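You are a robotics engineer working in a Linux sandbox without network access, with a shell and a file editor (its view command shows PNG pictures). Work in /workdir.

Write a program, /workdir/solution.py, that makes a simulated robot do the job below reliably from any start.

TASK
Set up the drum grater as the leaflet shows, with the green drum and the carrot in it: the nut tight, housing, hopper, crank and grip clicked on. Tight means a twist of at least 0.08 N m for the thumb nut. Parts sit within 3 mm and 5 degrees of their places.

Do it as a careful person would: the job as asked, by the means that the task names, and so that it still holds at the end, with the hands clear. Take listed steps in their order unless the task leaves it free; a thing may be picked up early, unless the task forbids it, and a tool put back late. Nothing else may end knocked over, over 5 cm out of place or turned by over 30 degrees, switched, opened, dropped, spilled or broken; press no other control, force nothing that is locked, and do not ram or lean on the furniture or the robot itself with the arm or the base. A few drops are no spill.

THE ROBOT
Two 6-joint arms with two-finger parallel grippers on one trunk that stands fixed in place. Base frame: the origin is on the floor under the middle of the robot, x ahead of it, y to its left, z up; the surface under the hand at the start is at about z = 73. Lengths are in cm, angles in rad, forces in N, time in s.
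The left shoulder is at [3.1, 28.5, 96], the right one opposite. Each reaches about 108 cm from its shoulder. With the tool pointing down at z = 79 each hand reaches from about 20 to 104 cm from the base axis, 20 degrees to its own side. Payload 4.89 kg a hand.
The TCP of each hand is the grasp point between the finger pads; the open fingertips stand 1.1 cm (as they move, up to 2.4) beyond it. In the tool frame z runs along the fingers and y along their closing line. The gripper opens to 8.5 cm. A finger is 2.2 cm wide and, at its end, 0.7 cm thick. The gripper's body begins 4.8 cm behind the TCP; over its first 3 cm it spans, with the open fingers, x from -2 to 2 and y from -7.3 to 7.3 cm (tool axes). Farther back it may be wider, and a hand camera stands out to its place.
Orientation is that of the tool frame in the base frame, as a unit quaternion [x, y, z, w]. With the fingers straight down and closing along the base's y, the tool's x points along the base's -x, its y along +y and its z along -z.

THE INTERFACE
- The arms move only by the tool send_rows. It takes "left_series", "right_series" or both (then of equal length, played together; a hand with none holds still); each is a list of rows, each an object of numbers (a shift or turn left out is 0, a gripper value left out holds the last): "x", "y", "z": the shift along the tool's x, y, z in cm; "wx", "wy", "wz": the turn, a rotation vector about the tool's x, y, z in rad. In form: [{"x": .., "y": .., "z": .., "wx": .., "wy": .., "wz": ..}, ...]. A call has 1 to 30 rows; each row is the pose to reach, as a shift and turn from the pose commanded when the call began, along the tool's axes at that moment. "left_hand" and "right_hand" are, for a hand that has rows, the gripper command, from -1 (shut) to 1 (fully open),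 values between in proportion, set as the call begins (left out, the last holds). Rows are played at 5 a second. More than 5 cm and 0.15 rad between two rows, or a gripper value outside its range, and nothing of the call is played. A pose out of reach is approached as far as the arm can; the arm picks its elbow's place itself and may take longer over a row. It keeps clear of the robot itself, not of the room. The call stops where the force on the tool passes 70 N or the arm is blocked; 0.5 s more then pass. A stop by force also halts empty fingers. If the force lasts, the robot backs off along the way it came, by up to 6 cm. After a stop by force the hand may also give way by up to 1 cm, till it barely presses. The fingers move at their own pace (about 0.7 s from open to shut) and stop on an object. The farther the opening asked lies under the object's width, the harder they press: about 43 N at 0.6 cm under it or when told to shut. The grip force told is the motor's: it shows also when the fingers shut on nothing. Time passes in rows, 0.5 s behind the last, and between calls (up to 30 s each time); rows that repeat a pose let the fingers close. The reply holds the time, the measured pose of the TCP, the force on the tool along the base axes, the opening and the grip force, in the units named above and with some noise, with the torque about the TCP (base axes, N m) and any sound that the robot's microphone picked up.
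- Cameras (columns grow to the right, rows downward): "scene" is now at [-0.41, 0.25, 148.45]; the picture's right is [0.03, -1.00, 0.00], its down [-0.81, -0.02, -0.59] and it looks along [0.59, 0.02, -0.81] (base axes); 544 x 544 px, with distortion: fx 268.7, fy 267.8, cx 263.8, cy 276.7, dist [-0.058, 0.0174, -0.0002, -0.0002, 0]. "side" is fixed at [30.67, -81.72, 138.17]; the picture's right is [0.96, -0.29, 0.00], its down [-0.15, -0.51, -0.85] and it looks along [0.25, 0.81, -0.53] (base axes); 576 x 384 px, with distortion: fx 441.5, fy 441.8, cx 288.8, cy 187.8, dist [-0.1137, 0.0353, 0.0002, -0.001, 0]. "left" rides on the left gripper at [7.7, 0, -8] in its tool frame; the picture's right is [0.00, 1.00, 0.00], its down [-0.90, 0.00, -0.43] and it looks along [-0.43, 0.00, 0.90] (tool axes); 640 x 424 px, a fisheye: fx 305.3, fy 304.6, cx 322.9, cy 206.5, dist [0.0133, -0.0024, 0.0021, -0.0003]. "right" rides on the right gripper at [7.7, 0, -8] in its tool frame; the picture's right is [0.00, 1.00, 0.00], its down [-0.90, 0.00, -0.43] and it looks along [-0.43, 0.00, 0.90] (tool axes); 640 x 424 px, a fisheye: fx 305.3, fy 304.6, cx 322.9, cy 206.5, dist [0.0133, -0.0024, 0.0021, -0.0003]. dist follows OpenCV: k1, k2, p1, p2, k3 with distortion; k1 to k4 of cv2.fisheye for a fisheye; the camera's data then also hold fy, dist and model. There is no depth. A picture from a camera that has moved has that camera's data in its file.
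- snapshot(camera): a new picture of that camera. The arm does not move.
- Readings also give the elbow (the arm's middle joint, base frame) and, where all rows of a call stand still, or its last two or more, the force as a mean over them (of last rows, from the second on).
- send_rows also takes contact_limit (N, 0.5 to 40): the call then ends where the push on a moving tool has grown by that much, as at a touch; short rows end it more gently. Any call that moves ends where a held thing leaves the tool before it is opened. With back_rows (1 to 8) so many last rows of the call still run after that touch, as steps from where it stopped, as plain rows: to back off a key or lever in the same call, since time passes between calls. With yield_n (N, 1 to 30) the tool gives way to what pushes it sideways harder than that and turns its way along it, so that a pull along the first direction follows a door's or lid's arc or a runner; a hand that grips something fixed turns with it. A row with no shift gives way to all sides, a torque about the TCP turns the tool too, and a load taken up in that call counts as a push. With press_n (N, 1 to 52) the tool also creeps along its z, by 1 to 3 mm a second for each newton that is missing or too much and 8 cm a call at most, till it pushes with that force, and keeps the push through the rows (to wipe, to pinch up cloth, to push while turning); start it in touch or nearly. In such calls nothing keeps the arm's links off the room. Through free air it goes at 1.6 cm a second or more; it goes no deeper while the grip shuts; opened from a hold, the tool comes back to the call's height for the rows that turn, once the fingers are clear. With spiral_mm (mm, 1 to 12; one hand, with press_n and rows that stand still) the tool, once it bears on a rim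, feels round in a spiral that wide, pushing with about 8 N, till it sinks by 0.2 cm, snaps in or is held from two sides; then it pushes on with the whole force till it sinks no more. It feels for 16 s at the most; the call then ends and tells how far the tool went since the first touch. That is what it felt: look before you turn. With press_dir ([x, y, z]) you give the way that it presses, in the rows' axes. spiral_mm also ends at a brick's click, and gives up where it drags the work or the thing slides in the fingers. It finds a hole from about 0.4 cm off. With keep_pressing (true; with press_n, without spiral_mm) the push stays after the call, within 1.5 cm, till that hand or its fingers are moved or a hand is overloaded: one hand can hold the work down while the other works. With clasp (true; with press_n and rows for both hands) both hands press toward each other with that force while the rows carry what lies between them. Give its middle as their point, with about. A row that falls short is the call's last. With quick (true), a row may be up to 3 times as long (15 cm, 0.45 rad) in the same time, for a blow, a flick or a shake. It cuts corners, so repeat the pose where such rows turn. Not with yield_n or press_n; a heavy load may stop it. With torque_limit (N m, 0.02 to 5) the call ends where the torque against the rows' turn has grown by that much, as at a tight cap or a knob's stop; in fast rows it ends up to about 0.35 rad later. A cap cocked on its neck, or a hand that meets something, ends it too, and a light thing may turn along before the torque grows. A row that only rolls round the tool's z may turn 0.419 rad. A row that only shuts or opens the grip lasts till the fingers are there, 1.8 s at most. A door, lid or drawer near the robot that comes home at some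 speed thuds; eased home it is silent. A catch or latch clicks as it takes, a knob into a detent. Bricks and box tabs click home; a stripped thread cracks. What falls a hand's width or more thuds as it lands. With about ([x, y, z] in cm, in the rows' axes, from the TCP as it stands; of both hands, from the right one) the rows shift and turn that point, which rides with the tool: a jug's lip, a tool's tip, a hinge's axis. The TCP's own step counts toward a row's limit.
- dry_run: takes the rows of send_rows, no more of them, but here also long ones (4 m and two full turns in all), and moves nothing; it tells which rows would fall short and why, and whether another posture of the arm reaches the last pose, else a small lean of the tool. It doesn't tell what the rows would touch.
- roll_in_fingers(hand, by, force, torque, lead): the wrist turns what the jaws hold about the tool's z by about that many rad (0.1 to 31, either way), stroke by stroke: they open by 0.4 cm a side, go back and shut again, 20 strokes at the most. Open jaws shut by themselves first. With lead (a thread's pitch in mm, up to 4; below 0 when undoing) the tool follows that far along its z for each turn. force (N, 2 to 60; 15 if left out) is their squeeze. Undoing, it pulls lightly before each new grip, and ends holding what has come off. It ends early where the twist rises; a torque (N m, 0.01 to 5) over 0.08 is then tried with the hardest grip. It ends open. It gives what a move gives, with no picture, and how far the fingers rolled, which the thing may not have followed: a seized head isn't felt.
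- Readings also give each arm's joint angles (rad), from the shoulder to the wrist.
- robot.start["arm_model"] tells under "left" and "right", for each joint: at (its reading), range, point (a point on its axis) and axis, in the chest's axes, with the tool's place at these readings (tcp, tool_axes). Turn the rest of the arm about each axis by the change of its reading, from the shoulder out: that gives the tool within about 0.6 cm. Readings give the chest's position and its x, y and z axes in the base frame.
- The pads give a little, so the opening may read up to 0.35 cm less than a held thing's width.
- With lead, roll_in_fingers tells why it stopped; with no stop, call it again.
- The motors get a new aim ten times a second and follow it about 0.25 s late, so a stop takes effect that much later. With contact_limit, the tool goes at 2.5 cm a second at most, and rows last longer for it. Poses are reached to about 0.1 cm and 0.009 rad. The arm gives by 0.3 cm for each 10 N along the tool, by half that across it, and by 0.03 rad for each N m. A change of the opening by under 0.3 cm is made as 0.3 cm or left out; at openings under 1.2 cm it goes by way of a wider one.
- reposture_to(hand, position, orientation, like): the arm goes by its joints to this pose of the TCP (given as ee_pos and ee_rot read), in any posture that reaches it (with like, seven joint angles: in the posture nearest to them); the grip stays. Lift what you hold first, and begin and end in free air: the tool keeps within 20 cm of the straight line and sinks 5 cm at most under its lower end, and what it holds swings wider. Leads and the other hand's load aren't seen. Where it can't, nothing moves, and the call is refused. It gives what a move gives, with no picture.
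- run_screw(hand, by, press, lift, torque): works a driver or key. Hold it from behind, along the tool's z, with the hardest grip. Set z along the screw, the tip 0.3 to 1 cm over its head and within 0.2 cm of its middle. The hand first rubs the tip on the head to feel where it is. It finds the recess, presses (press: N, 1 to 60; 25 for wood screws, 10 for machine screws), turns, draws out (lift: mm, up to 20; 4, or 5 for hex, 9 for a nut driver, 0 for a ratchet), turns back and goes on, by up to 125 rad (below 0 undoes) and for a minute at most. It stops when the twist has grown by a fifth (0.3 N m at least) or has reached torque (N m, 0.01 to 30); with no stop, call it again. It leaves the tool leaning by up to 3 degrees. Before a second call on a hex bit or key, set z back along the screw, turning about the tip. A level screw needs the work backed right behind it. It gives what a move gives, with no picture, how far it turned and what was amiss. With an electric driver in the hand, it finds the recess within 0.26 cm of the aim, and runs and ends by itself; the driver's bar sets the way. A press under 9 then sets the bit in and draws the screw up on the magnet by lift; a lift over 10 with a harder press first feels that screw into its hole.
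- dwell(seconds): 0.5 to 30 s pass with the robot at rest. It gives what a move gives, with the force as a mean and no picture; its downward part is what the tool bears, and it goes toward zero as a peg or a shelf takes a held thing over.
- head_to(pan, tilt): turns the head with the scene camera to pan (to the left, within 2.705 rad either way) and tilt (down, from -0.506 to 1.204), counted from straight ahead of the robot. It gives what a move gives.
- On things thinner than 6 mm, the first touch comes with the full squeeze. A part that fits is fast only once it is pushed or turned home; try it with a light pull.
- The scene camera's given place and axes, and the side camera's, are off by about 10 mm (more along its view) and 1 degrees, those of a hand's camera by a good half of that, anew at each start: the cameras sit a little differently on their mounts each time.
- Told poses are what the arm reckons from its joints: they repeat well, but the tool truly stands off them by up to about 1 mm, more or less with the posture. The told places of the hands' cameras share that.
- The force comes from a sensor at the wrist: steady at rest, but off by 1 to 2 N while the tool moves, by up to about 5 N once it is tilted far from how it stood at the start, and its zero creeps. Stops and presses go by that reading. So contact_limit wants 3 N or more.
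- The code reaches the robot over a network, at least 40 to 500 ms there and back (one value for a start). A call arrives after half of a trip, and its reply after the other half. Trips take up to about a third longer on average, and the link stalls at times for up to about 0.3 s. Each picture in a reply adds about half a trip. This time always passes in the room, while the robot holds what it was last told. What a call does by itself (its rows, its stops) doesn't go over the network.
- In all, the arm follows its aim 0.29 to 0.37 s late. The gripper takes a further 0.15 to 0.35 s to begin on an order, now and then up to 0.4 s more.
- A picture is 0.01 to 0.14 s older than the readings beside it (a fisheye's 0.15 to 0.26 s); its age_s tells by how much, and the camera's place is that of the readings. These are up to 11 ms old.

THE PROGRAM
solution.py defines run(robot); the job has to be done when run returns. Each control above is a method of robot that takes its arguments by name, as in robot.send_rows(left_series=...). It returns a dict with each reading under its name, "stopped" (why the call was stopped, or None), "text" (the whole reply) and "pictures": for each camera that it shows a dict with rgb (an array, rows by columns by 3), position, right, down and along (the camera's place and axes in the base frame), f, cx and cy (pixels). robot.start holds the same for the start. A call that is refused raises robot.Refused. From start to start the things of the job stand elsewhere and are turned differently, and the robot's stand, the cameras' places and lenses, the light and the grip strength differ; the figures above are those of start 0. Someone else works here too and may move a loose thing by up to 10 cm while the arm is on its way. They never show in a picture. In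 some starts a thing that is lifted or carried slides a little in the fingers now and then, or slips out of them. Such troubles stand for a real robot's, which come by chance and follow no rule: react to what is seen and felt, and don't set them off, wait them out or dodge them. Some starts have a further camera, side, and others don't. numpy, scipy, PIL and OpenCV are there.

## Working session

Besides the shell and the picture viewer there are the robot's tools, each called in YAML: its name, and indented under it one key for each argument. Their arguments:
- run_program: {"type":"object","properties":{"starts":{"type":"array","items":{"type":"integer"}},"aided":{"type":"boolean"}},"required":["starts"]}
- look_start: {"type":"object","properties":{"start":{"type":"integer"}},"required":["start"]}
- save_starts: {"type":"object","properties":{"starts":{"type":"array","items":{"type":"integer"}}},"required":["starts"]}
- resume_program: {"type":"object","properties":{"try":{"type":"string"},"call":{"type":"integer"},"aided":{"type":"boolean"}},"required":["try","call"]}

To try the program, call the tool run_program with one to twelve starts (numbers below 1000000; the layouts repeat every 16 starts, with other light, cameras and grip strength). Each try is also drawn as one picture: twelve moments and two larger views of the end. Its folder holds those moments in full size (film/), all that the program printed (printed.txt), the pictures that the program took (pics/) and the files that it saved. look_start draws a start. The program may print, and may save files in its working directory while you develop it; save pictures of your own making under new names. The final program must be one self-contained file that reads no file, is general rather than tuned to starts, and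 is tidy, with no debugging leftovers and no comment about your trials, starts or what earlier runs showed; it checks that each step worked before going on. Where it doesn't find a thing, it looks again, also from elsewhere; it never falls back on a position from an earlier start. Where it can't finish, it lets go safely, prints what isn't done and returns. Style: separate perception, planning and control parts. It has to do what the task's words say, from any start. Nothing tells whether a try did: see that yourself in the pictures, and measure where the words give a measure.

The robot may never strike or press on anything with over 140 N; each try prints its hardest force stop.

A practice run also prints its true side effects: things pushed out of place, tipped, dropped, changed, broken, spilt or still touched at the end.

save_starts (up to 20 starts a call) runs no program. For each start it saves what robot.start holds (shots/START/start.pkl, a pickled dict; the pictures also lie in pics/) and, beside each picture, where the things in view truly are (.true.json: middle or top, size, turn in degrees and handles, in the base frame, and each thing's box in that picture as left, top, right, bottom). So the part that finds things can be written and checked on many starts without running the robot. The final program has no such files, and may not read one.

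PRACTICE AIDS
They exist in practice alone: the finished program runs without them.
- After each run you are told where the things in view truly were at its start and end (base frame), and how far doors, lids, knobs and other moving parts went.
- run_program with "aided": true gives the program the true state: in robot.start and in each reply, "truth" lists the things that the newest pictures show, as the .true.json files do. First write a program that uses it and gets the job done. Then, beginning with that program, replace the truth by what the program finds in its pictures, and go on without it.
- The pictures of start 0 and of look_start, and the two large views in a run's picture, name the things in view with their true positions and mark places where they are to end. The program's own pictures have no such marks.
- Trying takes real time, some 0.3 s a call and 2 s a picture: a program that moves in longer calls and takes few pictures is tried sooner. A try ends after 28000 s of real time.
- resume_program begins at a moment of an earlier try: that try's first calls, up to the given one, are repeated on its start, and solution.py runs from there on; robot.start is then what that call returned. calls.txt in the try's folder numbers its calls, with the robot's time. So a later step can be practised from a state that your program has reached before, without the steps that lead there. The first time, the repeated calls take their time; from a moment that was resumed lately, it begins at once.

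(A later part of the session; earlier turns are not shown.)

```bash
cd /workdir; cat src/46_transfer.py src/90_job.py
```

```text
class Seat:
    """The place of a part: on which other part, where on it, and how it goes there.

    The part moves along its own z axis, in the given sense, and overlaps its base over the last 'lead' cm.
    It may have to click in, or be let go some cm above its place."""

    def __init__(self, base, at, lead, sense=-1, clicks=False, drop=0.0, play=0.35, hands=HANDS):
        self.base, self.at, self.lead, self.sense = base, at, lead, sense
        self.clicks, self.drop, self.play, self.hands = clicks, drop, play, hands

    def home(self, world):
        base = world.where(self.base)
        if self.base == 'drum':
            base = nearest_twin('drum', base, SEATS['drum'].home(world))
        return base @ self.at

    def release(self, world):
        """The pose at which the fingers let the part go."""
        return self.home(world) @ shift(0, 0, self.drop)

    def way(self, world):
        return self.sense * self.home(world)[:3, 2]

    def miss(self, world, T):
        """How far a pose is from home: short of it along the way, to the side, and in tilt."""
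        local = inverse(self.home(world)) @ T
        return -self.sense * local[2, 3], np.hypot(*local[:2, 3]), angle_between(local[:3, 2], Z)

    def begun(self, world, T):
        """Whether a part at this pose is at least partly in its seat."""
        if self.base not in world.fitted:
            return False
        short, aside, tilt = self.miss(world, T)
        return -0.8 < short < self.lead + self.drop and aside < 0.7 and tilt < 15 * DEG


SEATS = {   # in the leaflet's order
    'bowl': Seat('stand', shift(-7.48, 0, PLATE_TOP), 0.5),
    'housing': Seat('stand', HOUSING_ON_STAND, 1.95, clicks=True),
    'drum': Seat('housing', pose(axes(X, -Z), (-5.2, 0, 0)), 11.6, sense=1, hands=('left',)),
    'bush': Seat('drum', shift(0, 0, 8.85), 3.95, play=0.6, hands=('right',)),
    'crank': Seat('drum', shift(0, 0, 10.6), 2.2, clicks=True, hands=('right',)),
    'nut': Seat('drum', shift(0, 0, 11.8), 1.0, hands=('right',)),
    'grip': Seat('crank', shift(6.4, 0, 0.75), 2.05, clicks=True, hands=('right',)),
    'hopper': Seat('housing', shift(0, 0, 7.04), 1.2, clicks=True),
    'carrot': Seat('housing', shift(0, 0, 2.6), 2.7, drop=5.4, play=0.7),
    'pusher': Seat('housing', shift(0, 0, 6.18), 4.45, play=0.7),
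}
BACK_OFF = 5.0    # how far the open hand stands back before and after a hold
STANDOFF = 2.0    # how far a part stands before its base when it is lined up


def seated_pose(world, name):
    """The pose of a part exactly in its seat, turned there as it is now as far as the seat allows."""
    home, T = SEATS[name].home(world), world.poses[name]
    return home @ turn(Z * roll_to(home, T)) if name in ('drum', 'crank') else nearest_twin(name, home, T)


def true_up(world):
    """Takes the fitted parts to lie exactly in their seats, so that plans do not hang on errors of measurement."""
    for name in world.fitted[1:]:
        world.move(name, seated_pose(world, name))


class Hold:
    """A grasp at one place: the tool's pose there, and how wide the fingers may open."""

    def __init__(self, hand, grasp, tool, opening, part):
        self.hand, self.grasp, self.tool, self.opening, self.part = hand, grasp, tool, opening, part

    def moved_with(self, name, T):
        """The tool's pose for the same hold on the part at a slightly different pose."""
        return nearest_twin(name, T, self.part) @ inverse(self.part) @ self.tool


def tightness(room):
    """The cost of moving with so little clearance."""
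    return np.interp(room, (0.05, 0.2, 0.6), (2.0, 0.6, 0))


class Site:
    """All holds of one hand on a part at one pose, by grasp and by twin, with their costs.

    A hold's clearance is checked only when a plan asks for that hold."""

    def __init__(self, space, name, T, way=-Z, travel=4.0, grasps=None, slacks=(2.2, 1.4, 0.9), upright=0.7):
        self.space, self.T, self.way, self.travel, self.slacks = space, T, way, travel, slacks
        self.grasps = grasps or grasps_of(name)
        self.tools = T @ twins(name) @ np.array([g.tool for g in self.grasps])[:, None]
        q = space.arm.solve(self.tools)
        cost = strain(q) + 0.04 * np.abs(q - space.world.joints[space.hand]).sum(axis=1)
        self.cost = cost.reshape(self.tools.shape[:2]) + upright * (1 + self.tools[..., 2, 2])
        for tools, grasp, cost in zip(self.tools, self.grasps, self.cost):
            lowest = (tools[:, 2, :3] @ gripper_corners(round(grasp.width, 1)).T).min(axis=1) + tools[:, 2, 3]
            cost[np.isnan(cost) | (tools[:, 2, 2] > 0.12) | (lowest < space.world.level - BOARD_THICK)] = np.inf
        self.openings = np.full(self.cost.shape, np.nan)

    def check(self, g):
        """Checks the cheapest hold with a grasp; tells whether that had been done before."""
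        if np.isnan(self.openings[g]).all():
            self.cost[g, self.space.fingers_blocked(self.tools[g], self.grasps[g].width)] = np.inf
        k = self.cost[g].argmin()
        if not np.isnan(self.openings[g, k]):
            return True
        if np.isinf(self.cost[g, k]):
            return False
        grasp, G = self.grasps[g], self.tools[g, k]
        drawn = [shift(-self.way * d) @ G for d in np.linspace(0, self.travel, 2 + int(self.travel / 3))]
        closed = self.space.along([drawn], grasp.width)[0][0]
        options = [(np.inf, 0.0)]
        for slack in self.slacks if closed > 0.05 else ():
            room = self.space.along([[G @ shift(0, 0, -d) for d in (0, BACK_OFF / 2, BACK_OFF)]], grasp.opening(slack))[0][0]
            if room > 0.05:
                options.append((0.4 * (self.slacks[0] - slack) + tightness(min(room, closed)), grasp.opening(slack)))
            if room >= min(0.6, closed):
                break
        extra, self.openings[g, k] = min(options)
        self.cost[g, k] += extra
        return False

    def hold(self, g):
        k = self.cost[g].argmin()
        return Hold(self.space.hand, self.grasps[g], self.tools[g, k], self.openings[g, k], self.T)

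    def holds(self):
        """(cost, hold) for the free holds, the cheapest first; of grasps that are much alike only the best."""
        extra = np.array([grasp.cost for grasp in self.grasps])
        while np.isfinite((self.cost.min(axis=1) + extra).min()):
            g = (self.cost.min(axis=1) + extra).argmin()
            if self.check(g):
                yield self.cost[g].min() + extra[g], self.hold(g)
                extra[[self.grasps[g].resembles(grasp) for grasp in self.grasps]] = np.inf

    def best(self):
        """The cheapest free hold, or None."""
        return next(self.holds(), (np.inf, None))[1]


def seat_site(space, name, grasps=None, at=None):
    """The holds that bring a part into its seat, or that take it at a pose in which it is there already."""
    seat, world = SEATS[name], space.world
    T, travel = (seat.release(world), seat.lead + STANDOFF) if at is None else (at, 0.0)
    site = Site(space, name, T, seat.way(world), travel, grasps, (1.6, 1.0, 0.5), 0.2)
    drawn_back = strain(space.arm.solve(shift(-site.way * (travel + 1.5)) @ site.tools))
    site.cost += np.nan_to_num(drawn_back, nan=3.0).reshape(site.cost.shape) / 2
    if name == 'nut':   # the farther the hand can turn it, the better
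        reach = np.isfinite(site.cost).mean(axis=1)
        site.cost += (np.array([2.0 * (g.tilt > 5) for g in site.grasps]) + 0.8 / (reach + 0.01) - 0.8)[:, None]
    if name == 'crank':   # it clicks on only under a push through its hub
        site.cost[[g.width < 1.5 for g in site.grasps]] = np.inf
    return site


def push_hold(world, name):
    """The best of pushes_on for a part in its seat, as a hold."""
    without, slacks = (['crank', 'grip'], (2.0, 1.5)) if name == 'grip' else ([name], (0.0,))
    options = []
    for hand in HANDS:
        if not world.busy(hand):
            space = Space(world, hand, without, making_way=True)
            site = Site(space, name, seated_pose(world, name), travel=0.0, grasps=pushes_on(name), slacks=slacks, upright=0.2)
            site.cost[site.tools[..., 2, 0] < -0.1] += 1.0   # better with the camera on top
            options += itertools.islice(site.holds(), 1)
    return min(options, key=lambda option: option[0], default=(np.inf, None))[1]


def resting_poses(world, name, ups=None):
    """(cost, pose) for ways to set a part down, at the roomiest place on each third of the board."""
    shape, poses = SHAPES[name], []
    ups = ups or RESTS[name][:SAFE_RESTS.get(name, 3)]
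    tree = cKDTree(np.concatenate([carry(T, thing.skin)[:, :2] for thing, T in world.things([name])]))
    spots = board_points(world.board)
    room = np.minimum(np.minimum(tree.query(spots[:, :2])[0], 1 - world.off_board(spots)), 10)
    merit = room - 0.05 * np.hypot(spots[:, 0] - 55, spots[:, 1])
    spots = [spots[third[merit[third].argmax()]] for third in np.array_split(np.arange(len(spots)), 3)]
    for spot, (rank, up) in itertools.product(spots, enumerate(ups)):
        level = turn(swing(up, Z) if up[2] > -0.999 else X * np.pi)
        for a in np.arange(0, 2 * np.pi / (shape.folds if abs(up[2]) > 0.999 else 1), np.pi / 4):
            R = (turn(Z * a) @ level)[:3, :3]
            rise = -((shape.corners - shape.centre) @ R[2]).min()
            T = pose(R, spot + Z * rise - R @ shape.centre)
            outline = carry(T, shape.corners)
            if tree.query(outline[:, :2])[0].min() > 1.5 and world.off_board(outline).max() < -0.5:
                poses.append((0.6 * min(rank, 2), T))
    return poses


def resting_hold(space, name, grasp):
    """The best hold for setting down a part that is held with a grasp, if need be just as it hangs, or None."""
    level = [T for _, T in sorted(resting_poses(space.world, name), key=lambda rest: rest[0])]
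    hanging = [shift(0, 0, 0.8) @ T for _, T in resting_poses(space.world, name, [-grasp.tool[:3, 2]])]
    for T in level + hanging:
        hold = Site(space, name, T, grasps=[grasp]).best()
        if hold:
            return hold
    return None


def free_turn(space, tool, axis, centre, opening):
    """How far back and how far on the open hand can turn about an axis, as two angles."""
    ends = []
    for sense in (-1, 1):
        angles = sense * np.arange(0, 5.6, 0.1)
        q = space.arm.solve([shift(axis * 1.0) @ turn(axis * a, centre) @ tool for a in angles])
        fine = (np.abs(np.diff(q, axis=0)).max(axis=1) < 0.35) & (space.clearance(q[1:], opening) > 0.02) & (q[1:, 2] > 0.3)
        ends.append(angles[np.append(fine, False).argmin()])
    return max(ends[0], ends[1] - 5.6), ends[1]


SAFE_RESTS = {'bowl': 1, 'housing': 4, 'drum': 1, 'bush': 2, 'crank': 1, 'nut': 2}
SET_DOWN_COST, HANDOVER_COST = 3.0, 4.0


def plan_handover(world, name, giver, grasp):
    """How the other hand can take a part over for its seat: (cost, the giver's hold, the taker's hold), or None."""
    taker, opening = other(giver), grasp.opening(1.0)
    afterwards = copy.copy(world)
    afterwards.held = {hand: None for hand in HANDS}
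    seating = seat_site(Space(afterwards, taker, [name], making_way=True), name)
    wanted = [Grasp(hold.grasp.tool, hold.grasp.width, hold.grasp.tilt, cost) for cost, hold in itertools.islice(seating.holds(), 6)]
    spot = carry(world.board, np.array([-4.0, -14.0, 24.0]))
    heading = (65 if giver == 'right' else -65) * DEG
    options = []
    for slant, roll in itertools.product((45, 75, 10), (0, 90, 180, 270)):
        tool = pose(axes(slanted(heading, slant * DEG), X), spot) @ turn(Z * roll * DEG)
        effort = strain(world.arms[giver].solve(tool))[0]
        if not wanted or not effort < 1.0:
            continue
        show = Hold(giver, grasp, tool, opening, tool @ inverse(grasp.tool))
        site = Site(Space(world.posed(show), taker, [name]), name, show.part, travel=0.0, grasps=wanted, slacks=(1.6, 1.0), upright=0.2)
        site.cost[site.tools[..., :3, 2] @ tool[:3, 2] > 0.35] = np.inf
        cost, take = next(site.holds(), (np.inf, None))
        if take:
            away = [[tool @ shift(0, 0, -d) for d in (0, BACK_OFF / 2, BACK_OFF)]]
            room = Space(world.posed(take), giver, [name]).along(away, opening)[0][0]
            if room > 0.2:
                options.append((cost + effort + tightness(room), show, take))
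    return min(options, key=lambda option: option[0], default=None)


class Routes:
    """The ways in which a part can get from where it lies to its seat: directly, by setting it down, or from hand to hand.

    A place is (cost of stopping there, {hand: site}). Costs start as hopeful guesses and are checked as routes use them."""

    def __init__(self, world, name):
        self.world, self.name = world, name
        self.spaces = {hand: Space(world, hand, [name], making_way=True) for hand in HANDS if not world.busy(hand)}
        self.grasp_costs = np.array([g.cost for g in grasps_of(name)])
        self.places = [self.place(0, world.poses[name]),
                       (0, {hand: seat_site(self.spaces[hand], name) for hand in SEATS[name].hands})]
        self.givers = [other(hand) for hand in SEATS[name].hands if other(hand) in self.spaces]
        self.handovers, self.handed_from = {}, {}

    def place(self, stop, T):
        return stop, {hand: Site(space, self.name, T) for hand, space in self.spaces.items()}

    def add_stops(self):
        self.places += [self.place(SET_DOWN_COST + extra, T) for extra, T in resting_poses(self.world, self.name)]

    def handover(self, giver, grasp):
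        if (giver, grasp) not in self.handovers:
            self.handovers[giver, grasp] = plan_handover(self.world, self.name, giver, grasp) if len(self.handovers) < 16 else None
        return self.handovers[giver, grasp]

    def check_handover(self, i):
        """Finds the hold by which to take the part from a place in order to hand it over."""
        options = [(np.inf, None)]
        for giver in self.givers:
            for cost, hold in itertools.islice(self.places[i][1][giver].holds(), 5):
                if self.handover(giver, hold.grasp):
                    options.append((cost + HANDOVER_COST + self.handover(giver, hold.grasp)[0], hold))
                    break
        self.handed_from[i] = min(options, key=lambda option: option[0])

    def cheapest(self):
        """The cheapest route's cost and its first move: the hold to take the part by, and where to leave it.

        That is a hold to set it down by, 'seat' or 'other hand'."""
        while True:
            costs = np.array([[sites[hand].cost.min(axis=1) if hand in sites else self.grasp_costs + np.inf for hand in HANDS]
                              for _, sites in self.places])
            takes = costs + self.grasp_costs
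            moves = takes.reshape(len(costs), 1, -1) + costs.reshape(len(costs), -1)
            lengths = moves.min(axis=2) + [stop for stop, _ in self.places]
            handed = takes[:, [hand in self.givers for hand in HANDS]].min(axis=(1, 2), initial=np.inf) + HANDOVER_COST + 1
            for i, (cost, _) in self.handed_from.items():
                handed[i] = cost
            by_hand = handed < lengths[:, 1]
            lengths[by_hand, 1] = handed[by_hand]
            totals, before = dijkstra(np.where(np.isfinite(lengths), lengths + 1e-6, 0), indices=0, return_predecessors=True)
            if not np.isfinite(totals[1]):
                return np.inf, None, None
            checked, to = True, 1
            while to:
                i = before[to]
                if to == 1 and by_hand[i]:
                    if i not in self.handed_from:
                        checked = False
                        self.check_handover(i)
                    move = self.handed_from[i][1], 'other hand'
                else:
                    hand, g = divmod(moves[i, to].argmin(), len(self.grasp_costs))
                    take, leave = (self.places[k][1][HANDS[hand]] for k in (i, to))
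                    checked = all([take.check(g), leave.check(g), checked])
                    move = take.hold(g), 'seat' if to == 1 else leave.hold(g)
                to = i
            if checked:
                return totals[1], *move


def plan_transfer(world, name):
    """The cost of bringing a loose part to its seat, the hold to take it by, and where to leave it."""
    routes = Routes(world, name)
    plan = routes.cheapest()
    if plan[0] > SET_DOWN_COST + 2 and any(site.best() for site in routes.places[0][1].values()):
        routes.add_stops()
        plan = routes.cheapest()
    return plan


# ---------------------------------------------------------------- job

ATTEMPTS = 10


class Job:
    """Works through the leaflet."""

    def __init__(self, robot, world=None):
        self.world = world or World(robot.start)
        self.body = Body(robot, self.world)
        self.scout = Scout(self.body)
        self.handler = Handler(self.body, self.scout)
        self.fitter = Fitter(self.body, self.scout, self.handler)

    def prepare(self):
        self.scout.find_stand()
        self.scout.survey()
        self.scout.take_stock()

    def step(self, name):
        """Does one of the leaflet's steps, and sees that it leaves the housing clicked on."""
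        world = self.world
        for attempt in range(ATTEMPTS):
            try:
                if attempt:
                    self.recover(name, attempt)
                if name not in world.fitted:
                    self.secure_housing()
                    self.fitter.fit(name)
                return self.secure_housing()
            except Setback as setback:
                print(f'{name}: {setback}')
        raise Setback(f'the {name} could not be fitted')

    def secure_housing(self):
        if self.body.popped and 'housing' in self.world.fitted and not any(self.world.held.values()):
            self.fitter.refit_housing()

    def recover(self, name, attempt):
        """Sorts out what became of a part after a setback."""
        world, handler = self.world, self.handler
        hand = world.holder(name)
        if hand:
            self.body.rest(hand, 3)
            if handler.has_lost(hand):
                handler.note_loss(hand)
            elif attempt % 2 == 0:
                handler.put_aside(hand)
        if attempt % 2 == 0:
            self.scout.check_stand()

    def finish(self):
        """Lets go of everything safely and takes the hands clear."""
        handler = self.handler
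        for action in [functools.partial(self.empty, hand) for hand in HANDS] + [handler.release_drum] + [
                functools.partial(self.body.park, hand) for hand in HANDS]:
            try:
                action()
            except Setback as setback:
                print(f'while clearing away: {setback}')

    def empty(self, hand):
        if self.world.held[hand] and not self.handler.has_lost(hand):
            self.handler.put_aside(hand)
        self.world.held[hand] = None


def run(robot):
    job = Job(robot)
    try:
        job.prepare()
        for name in SEATS:
            job.step(name)
    except Setback as setback:
        print(f'Stopped: {setback}.')
    job.finish()
    missing = [name for name in SEATS if name not in job.world.fitted]
    print('Not done: ' + ', '.join(missing) + '.' if missing else 'The grater is set up.')
```

```bash
cd /workdir; cat src/60_control.py src/40_kin.py; cat dev/run_dev.py dev/mk.sh dev/log.sh
```

```text
# ---------------------------------------------------------------- control

class Setback(Exception):
    """Something went otherwise than planned; the step may be tried again."""


GIVE = 0.03   # how far in cm an arm gives for each newton


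class Body:
    """Drives the arms and keeps the world's record of them up to date."""

    def __init__(self, robot, world):
        self.robot, self.world = robot, world
        self.mounts = {hand: Mount() for hand in HANDS}
        self.reading = dict(robot.start)
        self.zeros = {hand: np.zeros((2, 3)) for hand in HANDS}
        self.sounds = ''
        self.popped = False   # whether a clip was heard to come undone
        self.note(robot.start)

    def listen(self, reply):
        heard = str(reply.get('heard') or '')
        self.sounds += heard
        self.popped = self.popped or 'pop' in heard
        return reply

    def note(self, reply):
        self.reading.update(self.listen(reply))
        for hand in HANDS:
            self.world.joints[hand] = np.array(self.reading[hand + '_joint angles'])[[0, 1, 3, 4, 5, 6]]
            self.world.gaps[hand] = float(self.reading[hand + '_finger_gap'])
            self.world.tools[hand] = pose(Rotation.from_quat(self.reading[hand + '_ee_rot']).as_matrix(),
                                          self.reading[hand + '_ee_pos'])
        return reply

    def has_clicked(self):
        """Whether a click was heard since the last taring, other than that of a clip which had popped open."""
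        return self.sounds.count('snap') > self.sounds.count('pop')

    def tool(self, hand):
        return self.world.tools[hand]

    def wrench(self, hand):
        """The force on a tool and the torque about its TCP, counted from the last taring."""
        return np.array([self.reading[hand + '_force'], self.reading[hand + '_wrist_torque']], float) - self.zeros[hand]

    def zero(self, hand):
        """Takes what a hand felt last for no load."""
        self.zeros[hand] += self.wrench(hand)

    def tare(self, *hands):
        """Rests to learn what the hands feel without a load, and begins to listen anew."""
        self.play_together({hand: [self.tool(hand)] * 3 for hand in hands})
        self.sounds = ''
        for hand in hands:
            self.zero(hand)

    def twist(self, hand, axis, point):
        """The torque in N m that a hand feels about an axis through a point."""
        force, torque = self.wrench(hand)
        return float((torque + np.cross(self.tool(hand)[:3, 3] - point, force) / 100) @ axis)

    def play_together(self, series, **options):
        """Sends each hand's tool poses as rows; gives the reason if the robot stopped."""
        for first in range(0, max(map(len, series.values())), 30):
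            for hand, poses in series.items():
                steps = inverse(self.tool(hand)) @ poses[first:first + 30]
                options[hand + '_series'] = [dict(zip(('x', 'y', 'z', 'wx', 'wy', 'wz'), map(float, [*T[:3, 3], *rotation_vector(T)])))
                                             for T in steps]
            try:
                reply = self.note(self.robot.send_rows(**options))
            except self.robot.Refused as refusal:
                raise Setback(f'a move was refused: {refusal}') from refusal
            if reply['stopped']:
                return reply['stopped']
        return None

    def play(self, hand, poses, opening=None, **options):
        if opening is not None:
            options[hand + '_hand'] = float(np.clip(2 * opening / WIDEST - 1, -1, 1))
        return self.play_together({hand: poses}, **options)

    def line(self, hand, goal, pace=3.0, about=(0, 0, 0), **options):
        """Moves a point of the tool straight to where it is at the goal, by so many cm a row."""
        here = self.tool(hand)
        about = np.asarray(about, float)
        step = offset(here, goal, about)
        distance, angle = apart(here, goal)
        count = max(1, int(np.ceil(max(distance / pace, angle / min(0.13, 0.06 * pace)))))
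        return self.play(hand, [shift(k * step[:3]) @ turn(k * step[3:], carry(here, about)) @ here
                                for k in np.minimum(1, np.arange(1, count + 2) / count)], **options)

    def rest(self, hand, rows=1, opening=None):
        """Stands still, for the fingers to move or for a steady force reading."""
        return self.play(hand, [self.tool(hand)] * rows, opening)

    def travel(self, hand, goal, opening=None, without=()):
        """Takes the tool, and what it holds, to a pose by a free path."""
        world, arm = self.world, self.world.arms[hand]
        start, end = world.joints[hand], arm.solve(goal)[0]
        if np.isnan(end).any():
            raise Setback('out of reach')
        gap = max(world.gaps[hand], opening or 0)
        path = plan_path(Space(world, hand, without), start, end, gap, world.held[hand])
        if path is None:
            raise Setback('no free path')
        q = np.concatenate([joint_line(arm, a, b) for a, b in zip([start] + path, path)] + [[end]])
        stopped = self.play(hand, arm.forward(q)[0], opening)
        if stopped:
            raise Setback(stopped)
        distance, angle = apart(self.tool(hand), goal)
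        if distance > 0.25 or angle > 0.012:
            self.line(hand, goal)
            distance, angle = apart(self.tool(hand), goal)
        if distance > 1.0 or angle > 0.06:
            raise Setback('the arm fell short')

    def park(self, hand):
        """Takes an empty hand to its own side, out of the other's way."""
        if not self.world.busy(hand) and apart(self.tool(hand), PARKED[hand])[0] > 2:
            self.travel(hand, PARKED[hand])

    def pressing(self, hand, way, force):
        """The options of a call in which a hand keeps pushing along a direction."""
        return dict(press_n=force, press_dir=[float(c) for c in way @ self.tool(hand)[:3, :3]])

    def eased(self, hand, way):
        """The tool's pose, shifted so that it gives way to the force across a direction."""
        force = self.wrench(hand)[0]
        return shift(np.clip(GIVE * (force - way * (force @ way)), -0.2, 0.2)) @ self.tool(hand)

    def press(self, hand, way, force, rows=5, **options):
        """Pushes along a direction with a set force."""
        return self.play(hand, [self.tool(hand)] * rows, **self.pressing(hand, way, force), **options)

    def touch(self, hand, way, distance):
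        """Creeps along a direction until the tool meets something; tells whether it did."""
        return bool(self.line(hand, shift(way * distance) @ self.tool(hand), 0.06, contact_limit=3.5))

    def is_fast(self, hand, way):
        """Tries with a light pull whether the held part stays where it was put along a way, and leaves it in touch."""
        fast = self.line(hand, shift(-0.6 * way) @ self.tool(hand), 0.07, contact_limit=4)
        if not fast:
            self.line(hand, shift(0.7 * way) @ self.tool(hand), 0.15, contact_limit=4)
        self.press(hand, way, 1, 4)
        return bool(fast) and 'left the tool' not in fast

    def clasp(self, force, rows=5):
        """Presses both hands toward each other."""
        return self.play_together({hand: [self.tool(hand)] * rows for hand in HANDS}, press_n=force, clasp=True)

    def picture(self, hand):
        reply = self.listen(self.robot.snapshot(camera=hand))
        view = View(reply['pictures'][hand], self.mounts[hand], round(self.world.gaps[hand], 1))
        if self.world.board is not None:
            view.balance(board_points(self.world.board))
        return view


# ---------------------------------------------------------------- planning

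HANDS = ('left', 'right')


def other(hand):
    return HANDS[hand == 'left']


class Arm:
    """The kinematics of one six-joint arm. The left arm is the right one's mirror image."""

    def __init__(self, start, hand):
        model = start['arm_model'][hand]
        used = [0, 1, 3, 4, 5, 6]
        self.mirror = np.array([1.0, 1.0 if hand == 'right' else -1.0, 1.0])
        points = np.array(model['point'])[used] * self.mirror
        across = np.array([-np.sin(model['at'][0]), np.cos(model['at'][0]), 0])
        self.base = points[0] + np.array(start['chest position']) * self.mirror
        self.upper, self.fore = (np.linalg.norm(np.cross(points[i + 1] - points[i], across)) for i in (1, 2))
        self.aside = (points[4] - points[0]) @ across
        tcp, tool_z = np.array(model['tcp']) * self.mirror, np.array(model['tool_axes'][2]) * self.mirror
        self.hand = (tcp - points[4]) @ tool_z
        self.wrist = np.linalg.norm(tcp - self.hand * tool_z - points[4])
        self.low, self.high = np.array(model['range'])[used].T

    def forward(self, q):
        """For rows of joint angles, the tool's poses and the points where the links meet."""
        q = np.atleast_2d(q)
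        c, s = np.cos(q[:, 0]), np.sin(q[:, 0])
        ahead, across = np.column_stack([c, s, 0 * c]), np.column_stack([-s, c, 0 * c])

        def leaning(angle):
            return ahead * np.sin(angle)[:, None] + Z * np.cos(angle)[:, None]

        elbow = self.base + self.upper * leaning(q[:, 1])
        end = elbow + self.fore * leaning(q[:, 1] + q[:, 2])
        link = leaning(q[:, 1] + q[:, 2] - q[:, 3] + np.pi / 2)
        first = end + self.aside * across
        second = first + self.wrist * link
        z = across * np.cos(q[:, 4:5]) + np.cross(across, link) * np.sin(q[:, 4:5])
        x = -link * np.cos(q[:, 5:6]) - np.cross(z, link) * np.sin(q[:, 5:6])
        T = np.zeros((len(q), 4, 4))
        T[:, :3, 0], T[:, :3, 2], T[:, :3, 3] = x * self.mirror, z * self.mirror, (second + self.hand * z) * self.mirror
        T[:, :3, 1], T[:, 3, 3] = np.cross(T[:, :3, 2], T[:, :3, 0]), 1
        return T, np.stack([self.base + 0 * elbow, elbow, end, first, second], axis=1) * self.mirror

    def solve(self, T, wrist=1):
        """Joint angles for tool poses, with the wrist bent either way (1 or -1); NaN if out of reach."""
        T = np.reshape(T, (-1, 4, 4))
        x, z = T[:, :3, 0] * self.mirror, T[:, :3, 2] * self.mirror
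        second = T[:, :3, 3] * self.mirror - self.hand * z - self.base
        with np.errstate(invalid='ignore', divide='ignore'):
            pan = np.arctan2(second[:, 1], second[:, 0]) - np.arcsin(self.aside / np.hypot(second[:, 0], second[:, 1]))
            c, s = np.cos(pan), np.sin(pan)
            ahead, across = np.column_stack([c, s, 0 * c]), np.column_stack([-s, c, 0 * c])
            link = np.cross(z, across)
            link *= wrist / np.linalg.norm(link, axis=1, keepdims=True)
            first = second - self.wrist * link
            out, up = np.sum(first * ahead, axis=1), first[:, 2]
            elbow = np.arccos((out ** 2 + up ** 2 - self.upper ** 2 - self.fore ** 2) / (2 * self.upper * self.fore))
            lift = np.arctan2(out, up) - np.arctan2(self.fore * np.sin(elbow), self.upper + self.fore * np.cos(elbow))
            pitch = lift + elbow - np.arctan2(-link[:, 2], np.sum(link * ahead, axis=1))
            pitch = (pitch - self.low[3]) % (2 * np.pi) + self.low[3]
            bend = wrist * np.arccos(np.clip(np.sum(z * across, axis=1), -1, 1))
            roll = np.arctan2(-np.sum(x * np.cross(z, link), axis=1), -np.sum(x * link, axis=1))
            q = np.column_stack([pan, lift, elbow, pitch, bend, roll])
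            spare = np.array([0.05, 0.05, 0.2, 0.05, 0.05, 0.05])
            q[~np.all((q > self.low + spare) & (q < self.high - spare), axis=1)] = np.nan
        return q


# ---- development harness
import pickle,time,os,sys,traceback
from PIL import Image
np.set_printoptions(precision=3,suppress=True,linewidth=200)
LOG=open('log.txt','w'); _print=print; IMS=[]
def print(*a):
    LOG.write(' '.join(f'{x:.3f}' if isinstance(x,float) else str(x) for x in a)+'\n'); LOG.flush()
def overlay(view,items,sz=240,pad=20):
    tr=[Trace(s,T,view,3,b) for s,T,b in items]
    px=np.concatenate([t.pixels for t in tr])
    if len(px)==0: return np.zeros((sz,sz,3),np.uint8)
    centre=(px.min(0)+px.max(0))/2; half=(px.max(0)-px.min(0)).max()/2+pad
    k=sz/(2*half); M=np.array([[k,0,sz/2-k*centre[0]],[0,k,sz/2-k*centre[1]]])
    im=cv2.warpAffine(view.rgb,M,(sz,sz),flags=cv2.INTER_CUBIC)
    for t in tr:
        g,f=t.match(1.0)
        for p,q in zip(t.pixels@M[:,:2].T+M[:,2],f):
            cv2.circle(im,(int(p[0]*16),int(p[1]*16)),14,(0,255,0) if q>.25 else (0,90,255),-1,cv2.LINE_AA,4)
    return im[::-1,::-1].copy()
class Proxy:
    def __init__(s,robot): s.r=robot; s.n=0; s.start=robot.start; s.Refused=robot.Refused; s.raw=[]
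    def __getattr__(s,k):
        f=getattr(s.r,k)
        def call(**kw):
            if time.time()-T0>CAP: raise TimeoutError('cap')
            r=f(**kw); s.n+=1
            if k=='snapshot':
                s.raw.append((s.n,kw['camera'],r['pictures'][kw['camera']],W.gaps.get(kw['camera']))); print(f'  #{s.n} pic',kw['camera']); r.get('heard') and print('  # heard in snapshot',r['heard']); return r
            h='right' if ('right_series' in kw or kw.get('hand')=='right') else 'left'
            opts={a:(np.round(b,2) if not isinstance(b,(str,bool)) else b) for a,b in kw.items() if 'series' not in a}
            R=W.stand[:3,:3] if 'stand' in W.poses else np.eye(3)
            rows=len(kw.get(h+'_series',[]))
            known={'t','stopped','text','pictures','chest position','chest axes','head pan, tilt','truth'}
            extra={a:b for a,b in r.items() if a not in known and not a.startswith(('left','right','stopped'))}
            print(f'  #{s.n} t{r["t"]:.0f} {k if k!="send_rows" else ""} {h[0]}{rows}',' '.join(f'{a}={b}' for a,b in opts.items()),'F',np.round(np.array(r[h+'_force'])@R,1),'M',np.round(np.array(r[h+'_wrist_torque'])@R,2),'gap',r[h+'_finger_gap'],'P',carry(inverse(W.board),np.array(r[h+'_ee_pos'])).round(2) if len(opts) and 'stand' in W.poses else '',('LF %s %s LP %s'%(np.round(np.array(r['left_force'])@R,1),np.round(np.array(r['left_wrist_torque'])@R,2),carry(inverse(W.board),np.array(r['left_ee_pos'])).round(2))) if W.steadying and len(opts) else '',(r['stopped'] or '').replace('the force on the tool changed by as much as was asked','TOUCH').split('; the commanded')[0],extra or '')
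            if os.path.exists('/workdir/dev/TEXT') and ('spiral_mm' in opts or k!='send_rows'): print('     ',[l for l in r['text'].split('\n') if not l.startswith(('left','right','chest','head','t:'))])
            return r
        return call
def hook(cls,name,after):
    f=getattr(cls,name)
    def g(self,*a,**k):
        before={n:W.where(n) for n in list(W.poses)+[h[0] for h in W.held.values() if h]}
        r=f(self,*a,**k); after(r,before,*a,**k); return r
    setattr(cls,name,g)
def show(label,name,views,before,q=None,pic=True):
    T=W.where(name); B=nearest_twin(name,before[name],T) if name in before else T; R=W.stand[:3,:3]
    d=offset(B,T,SHAPES[name].centre); bl=in_the_way(W.blockers(name),views,T[:3,3],SHAPES[name].radius+3)
    print(f' {label} {name} im{len(IMS)} q','%.2f'%(quality(SHAPES[name],T,views,bl) if q is None else q),'moved',(d[:3]@R).round(2),(d[3:]@R/DEG).round(1),'at',carry(inverse(W.board),T[:3,3]).round(2))
    for v in views if pic else []:
        im=overlay(v,[(SHAPES[name],T,bl)]); cv2.putText(im,f'{len(IMS)} {label} {name}',(3,14),0,.5,(255,255,0),1,cv2.LINE_AA); IMS.append(im)
hook(Scout,'examine',lambda r,b,hand,name:show('examine',name,r,b))
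hook(Scout,'confirm',lambda r,b,name,views:show('confirm',name,views[-1:],b))
hook(Scout,'measure_held',lambda r,b,hand,views:show('held',W.held[hand][0],views,b,r))
hook(Scout,'measure_fitted',lambda r,b,name,views,sh,tu:show('fitted' if sh!=0.3 else 'seated',name,views[-1:] if sh!=0.3 else views,b,r,pic=sh==0.3 or name==CUR.get('base')))
hook(Scout,'measure_stand',lambda r,b,views:show('stand','stand',views[-1:],b,r,pic=CUR.get('base')=='stand'))
hook(Scout,'seated',lambda r,b,name,views:print(' SEATED',name,r,np.round(SEATS[name].miss(W,W.poses[name])*np.array([1,1,1/DEG]),2) if name in W.poses else 'lost'))
hook(Fitter,'advance',lambda r,b,hand,name,beyond:print(' advanced',name,'short',JOB.fitter.short_of(name)))
hook(Fitter,'slide_in',lambda r,b,hand,name:print(' slid in',name,r,'short',JOB.fitter.short_of(name)))
hook(Fitter,'push_harder',lambda r,b,hand,name,most:print(' CLICK',name,r,JOB.body.sounds,'grip force',JOB.body.reading['left_grasp_force'],JOB.body.reading['right_grasp_force']))
hook(Fitter,'press_home',lambda r,b,name:print(' PRESSED HOME',name,r))
hook(Fitter,'squeeze_grip',lambda r,b:print(' SQUEEZED',r,JOB.body.sounds))
hook(Fitter,'screw_on',lambda r,b,hold,begun:print(' SCREWED',r,JOB.body.sounds,'short',JOB.fitter.short_of('nut')))
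hook(Handler,'hand_over',lambda r,b,giver:print(' HANDED OVER by',giver))
hook(Scout,'hunt',lambda r,b,name:print(' HUNTED',name,carry(inverse(W.board),W.poses[name][:3,3]),W.poses[name][2,:3]))
hook(Scout,'review',lambda r,b,name,views:r and print(' REVIEW moved'))
hook(Handler,'pick',lambda r,b,name,hold,views:print(' picked',name,hold.hand,'tilt',hold.grasp.tilt,'w',hold.grasp.width,'open',hold.opening))
CUR={}; CAP=2600
def finish(proxy,body):
    pickle.dump(dict(raw=proxy.raw,mounts={h:m.error for h,m in body.mounts.items()}),open('raw.pkl','wb'))
    for k in range(0,len(IMS),40):
        ims=IMS[k:k+40]; S=np.zeros((240*-(-len(ims)//8),1920,3),np.uint8)
        for i,m in enumerate(ims): S[i//8*240:i//8*240+240,i%8*240:i%8*240+240]=m
        Image.fromarray(S).save(f'ov{k//40}.png')
def world_state(w): return dict(w.__dict__,arms={h:a.__dict__ for h,a in w.arms.items()})
def checkpoint(tag,proxy,body):
    print(f'== {tag} after call {proxy.n} real {time.time()-T0:.0f} cpu {time.process_time():.0f}')
    pickle.dump(dict(world=world_state(W),mounts={h:m.error for h,m in body.mounts.items()},n=proxy.n),open(f'ck_{tag}.pkl','wb'))
def restore(path,proxy):
    D=pickle.load(open(path,'rb')); w=World.__new__(World); w.__dict__.update(D['world']); arms={}
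    for h,d in w.arms.items(): arms[h]=Arm.__new__(Arm); arms[h].__dict__.update(d)
    w.arms=arms
    if 'board' not in w.__dict__:
        w.board=w.stand; w.level=w.board[2,3]; w.fitted=['stand','bowl','housing','drum']; w.poses['drum']=w.where('drum'); w.held['left']=None; w.steadying=True
    job=Job(proxy,w); proxy.n=D['n']
    for h in HANDS: job.body.mounts[h].error=D['mounts'][h]
    return job
_step=Job.step
def step(self,name):
    CUR['base']=SEATS[name].base; checkpoint(name,self.body.robot,self.body); _step(self,name)
Job.step=step
_init=Job.__init__
def init(self,robot,world=None):
    global W,JOB
    _init(self,robot,world); W=self.world; JOB=self
Job.__init__=init
_run=run
def run(robot):
    global T0
    proxy=Proxy(robot); T0=time.time()
    try:
        if not TODO: _run(proxy)
        else:
            job=restore(RESUME,proxy) if RESUME else Job(proxy)
            if not RESUME: job.prepare()
            for name in TODO: job.step(name)
        checkpoint('end',proxy,JOB.body)
    except Exception:
        print(traceback.format_exc()); _print(traceback.format_exc()[-400:])
    finally:
        finish(proxy,JOB.body); _print('real',round(time.time()-T0),'cpu',round(time.process_time()))
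#!/bin/bash
# usage: mk.sh "bowl housing" [resume checkpoint]
cd /workdir; echo "TODO='$1'.split(); RESUME='$2'" > /tmp/cfg.py; shift; shift; dev/build.sh dev/run_dev.py /tmp/cfg.py "$@"
#!/bin/bash
# short log of a run: everything but plain calls
grep -v " pic \(right\|left\)" /workdir/runs/$1/log.txt | awk '/^  #/{ if ($0 ~ /heard|TOUCH|stopped|press_n/) print substr($0,1,215); next} {print substr($0,1,170)}' | sed 's/stopped in row//; s/ hand)/)/; s/press_dir=\[[^]]*\]//; s/contact_limit/cl/; s/  */ /g'
```

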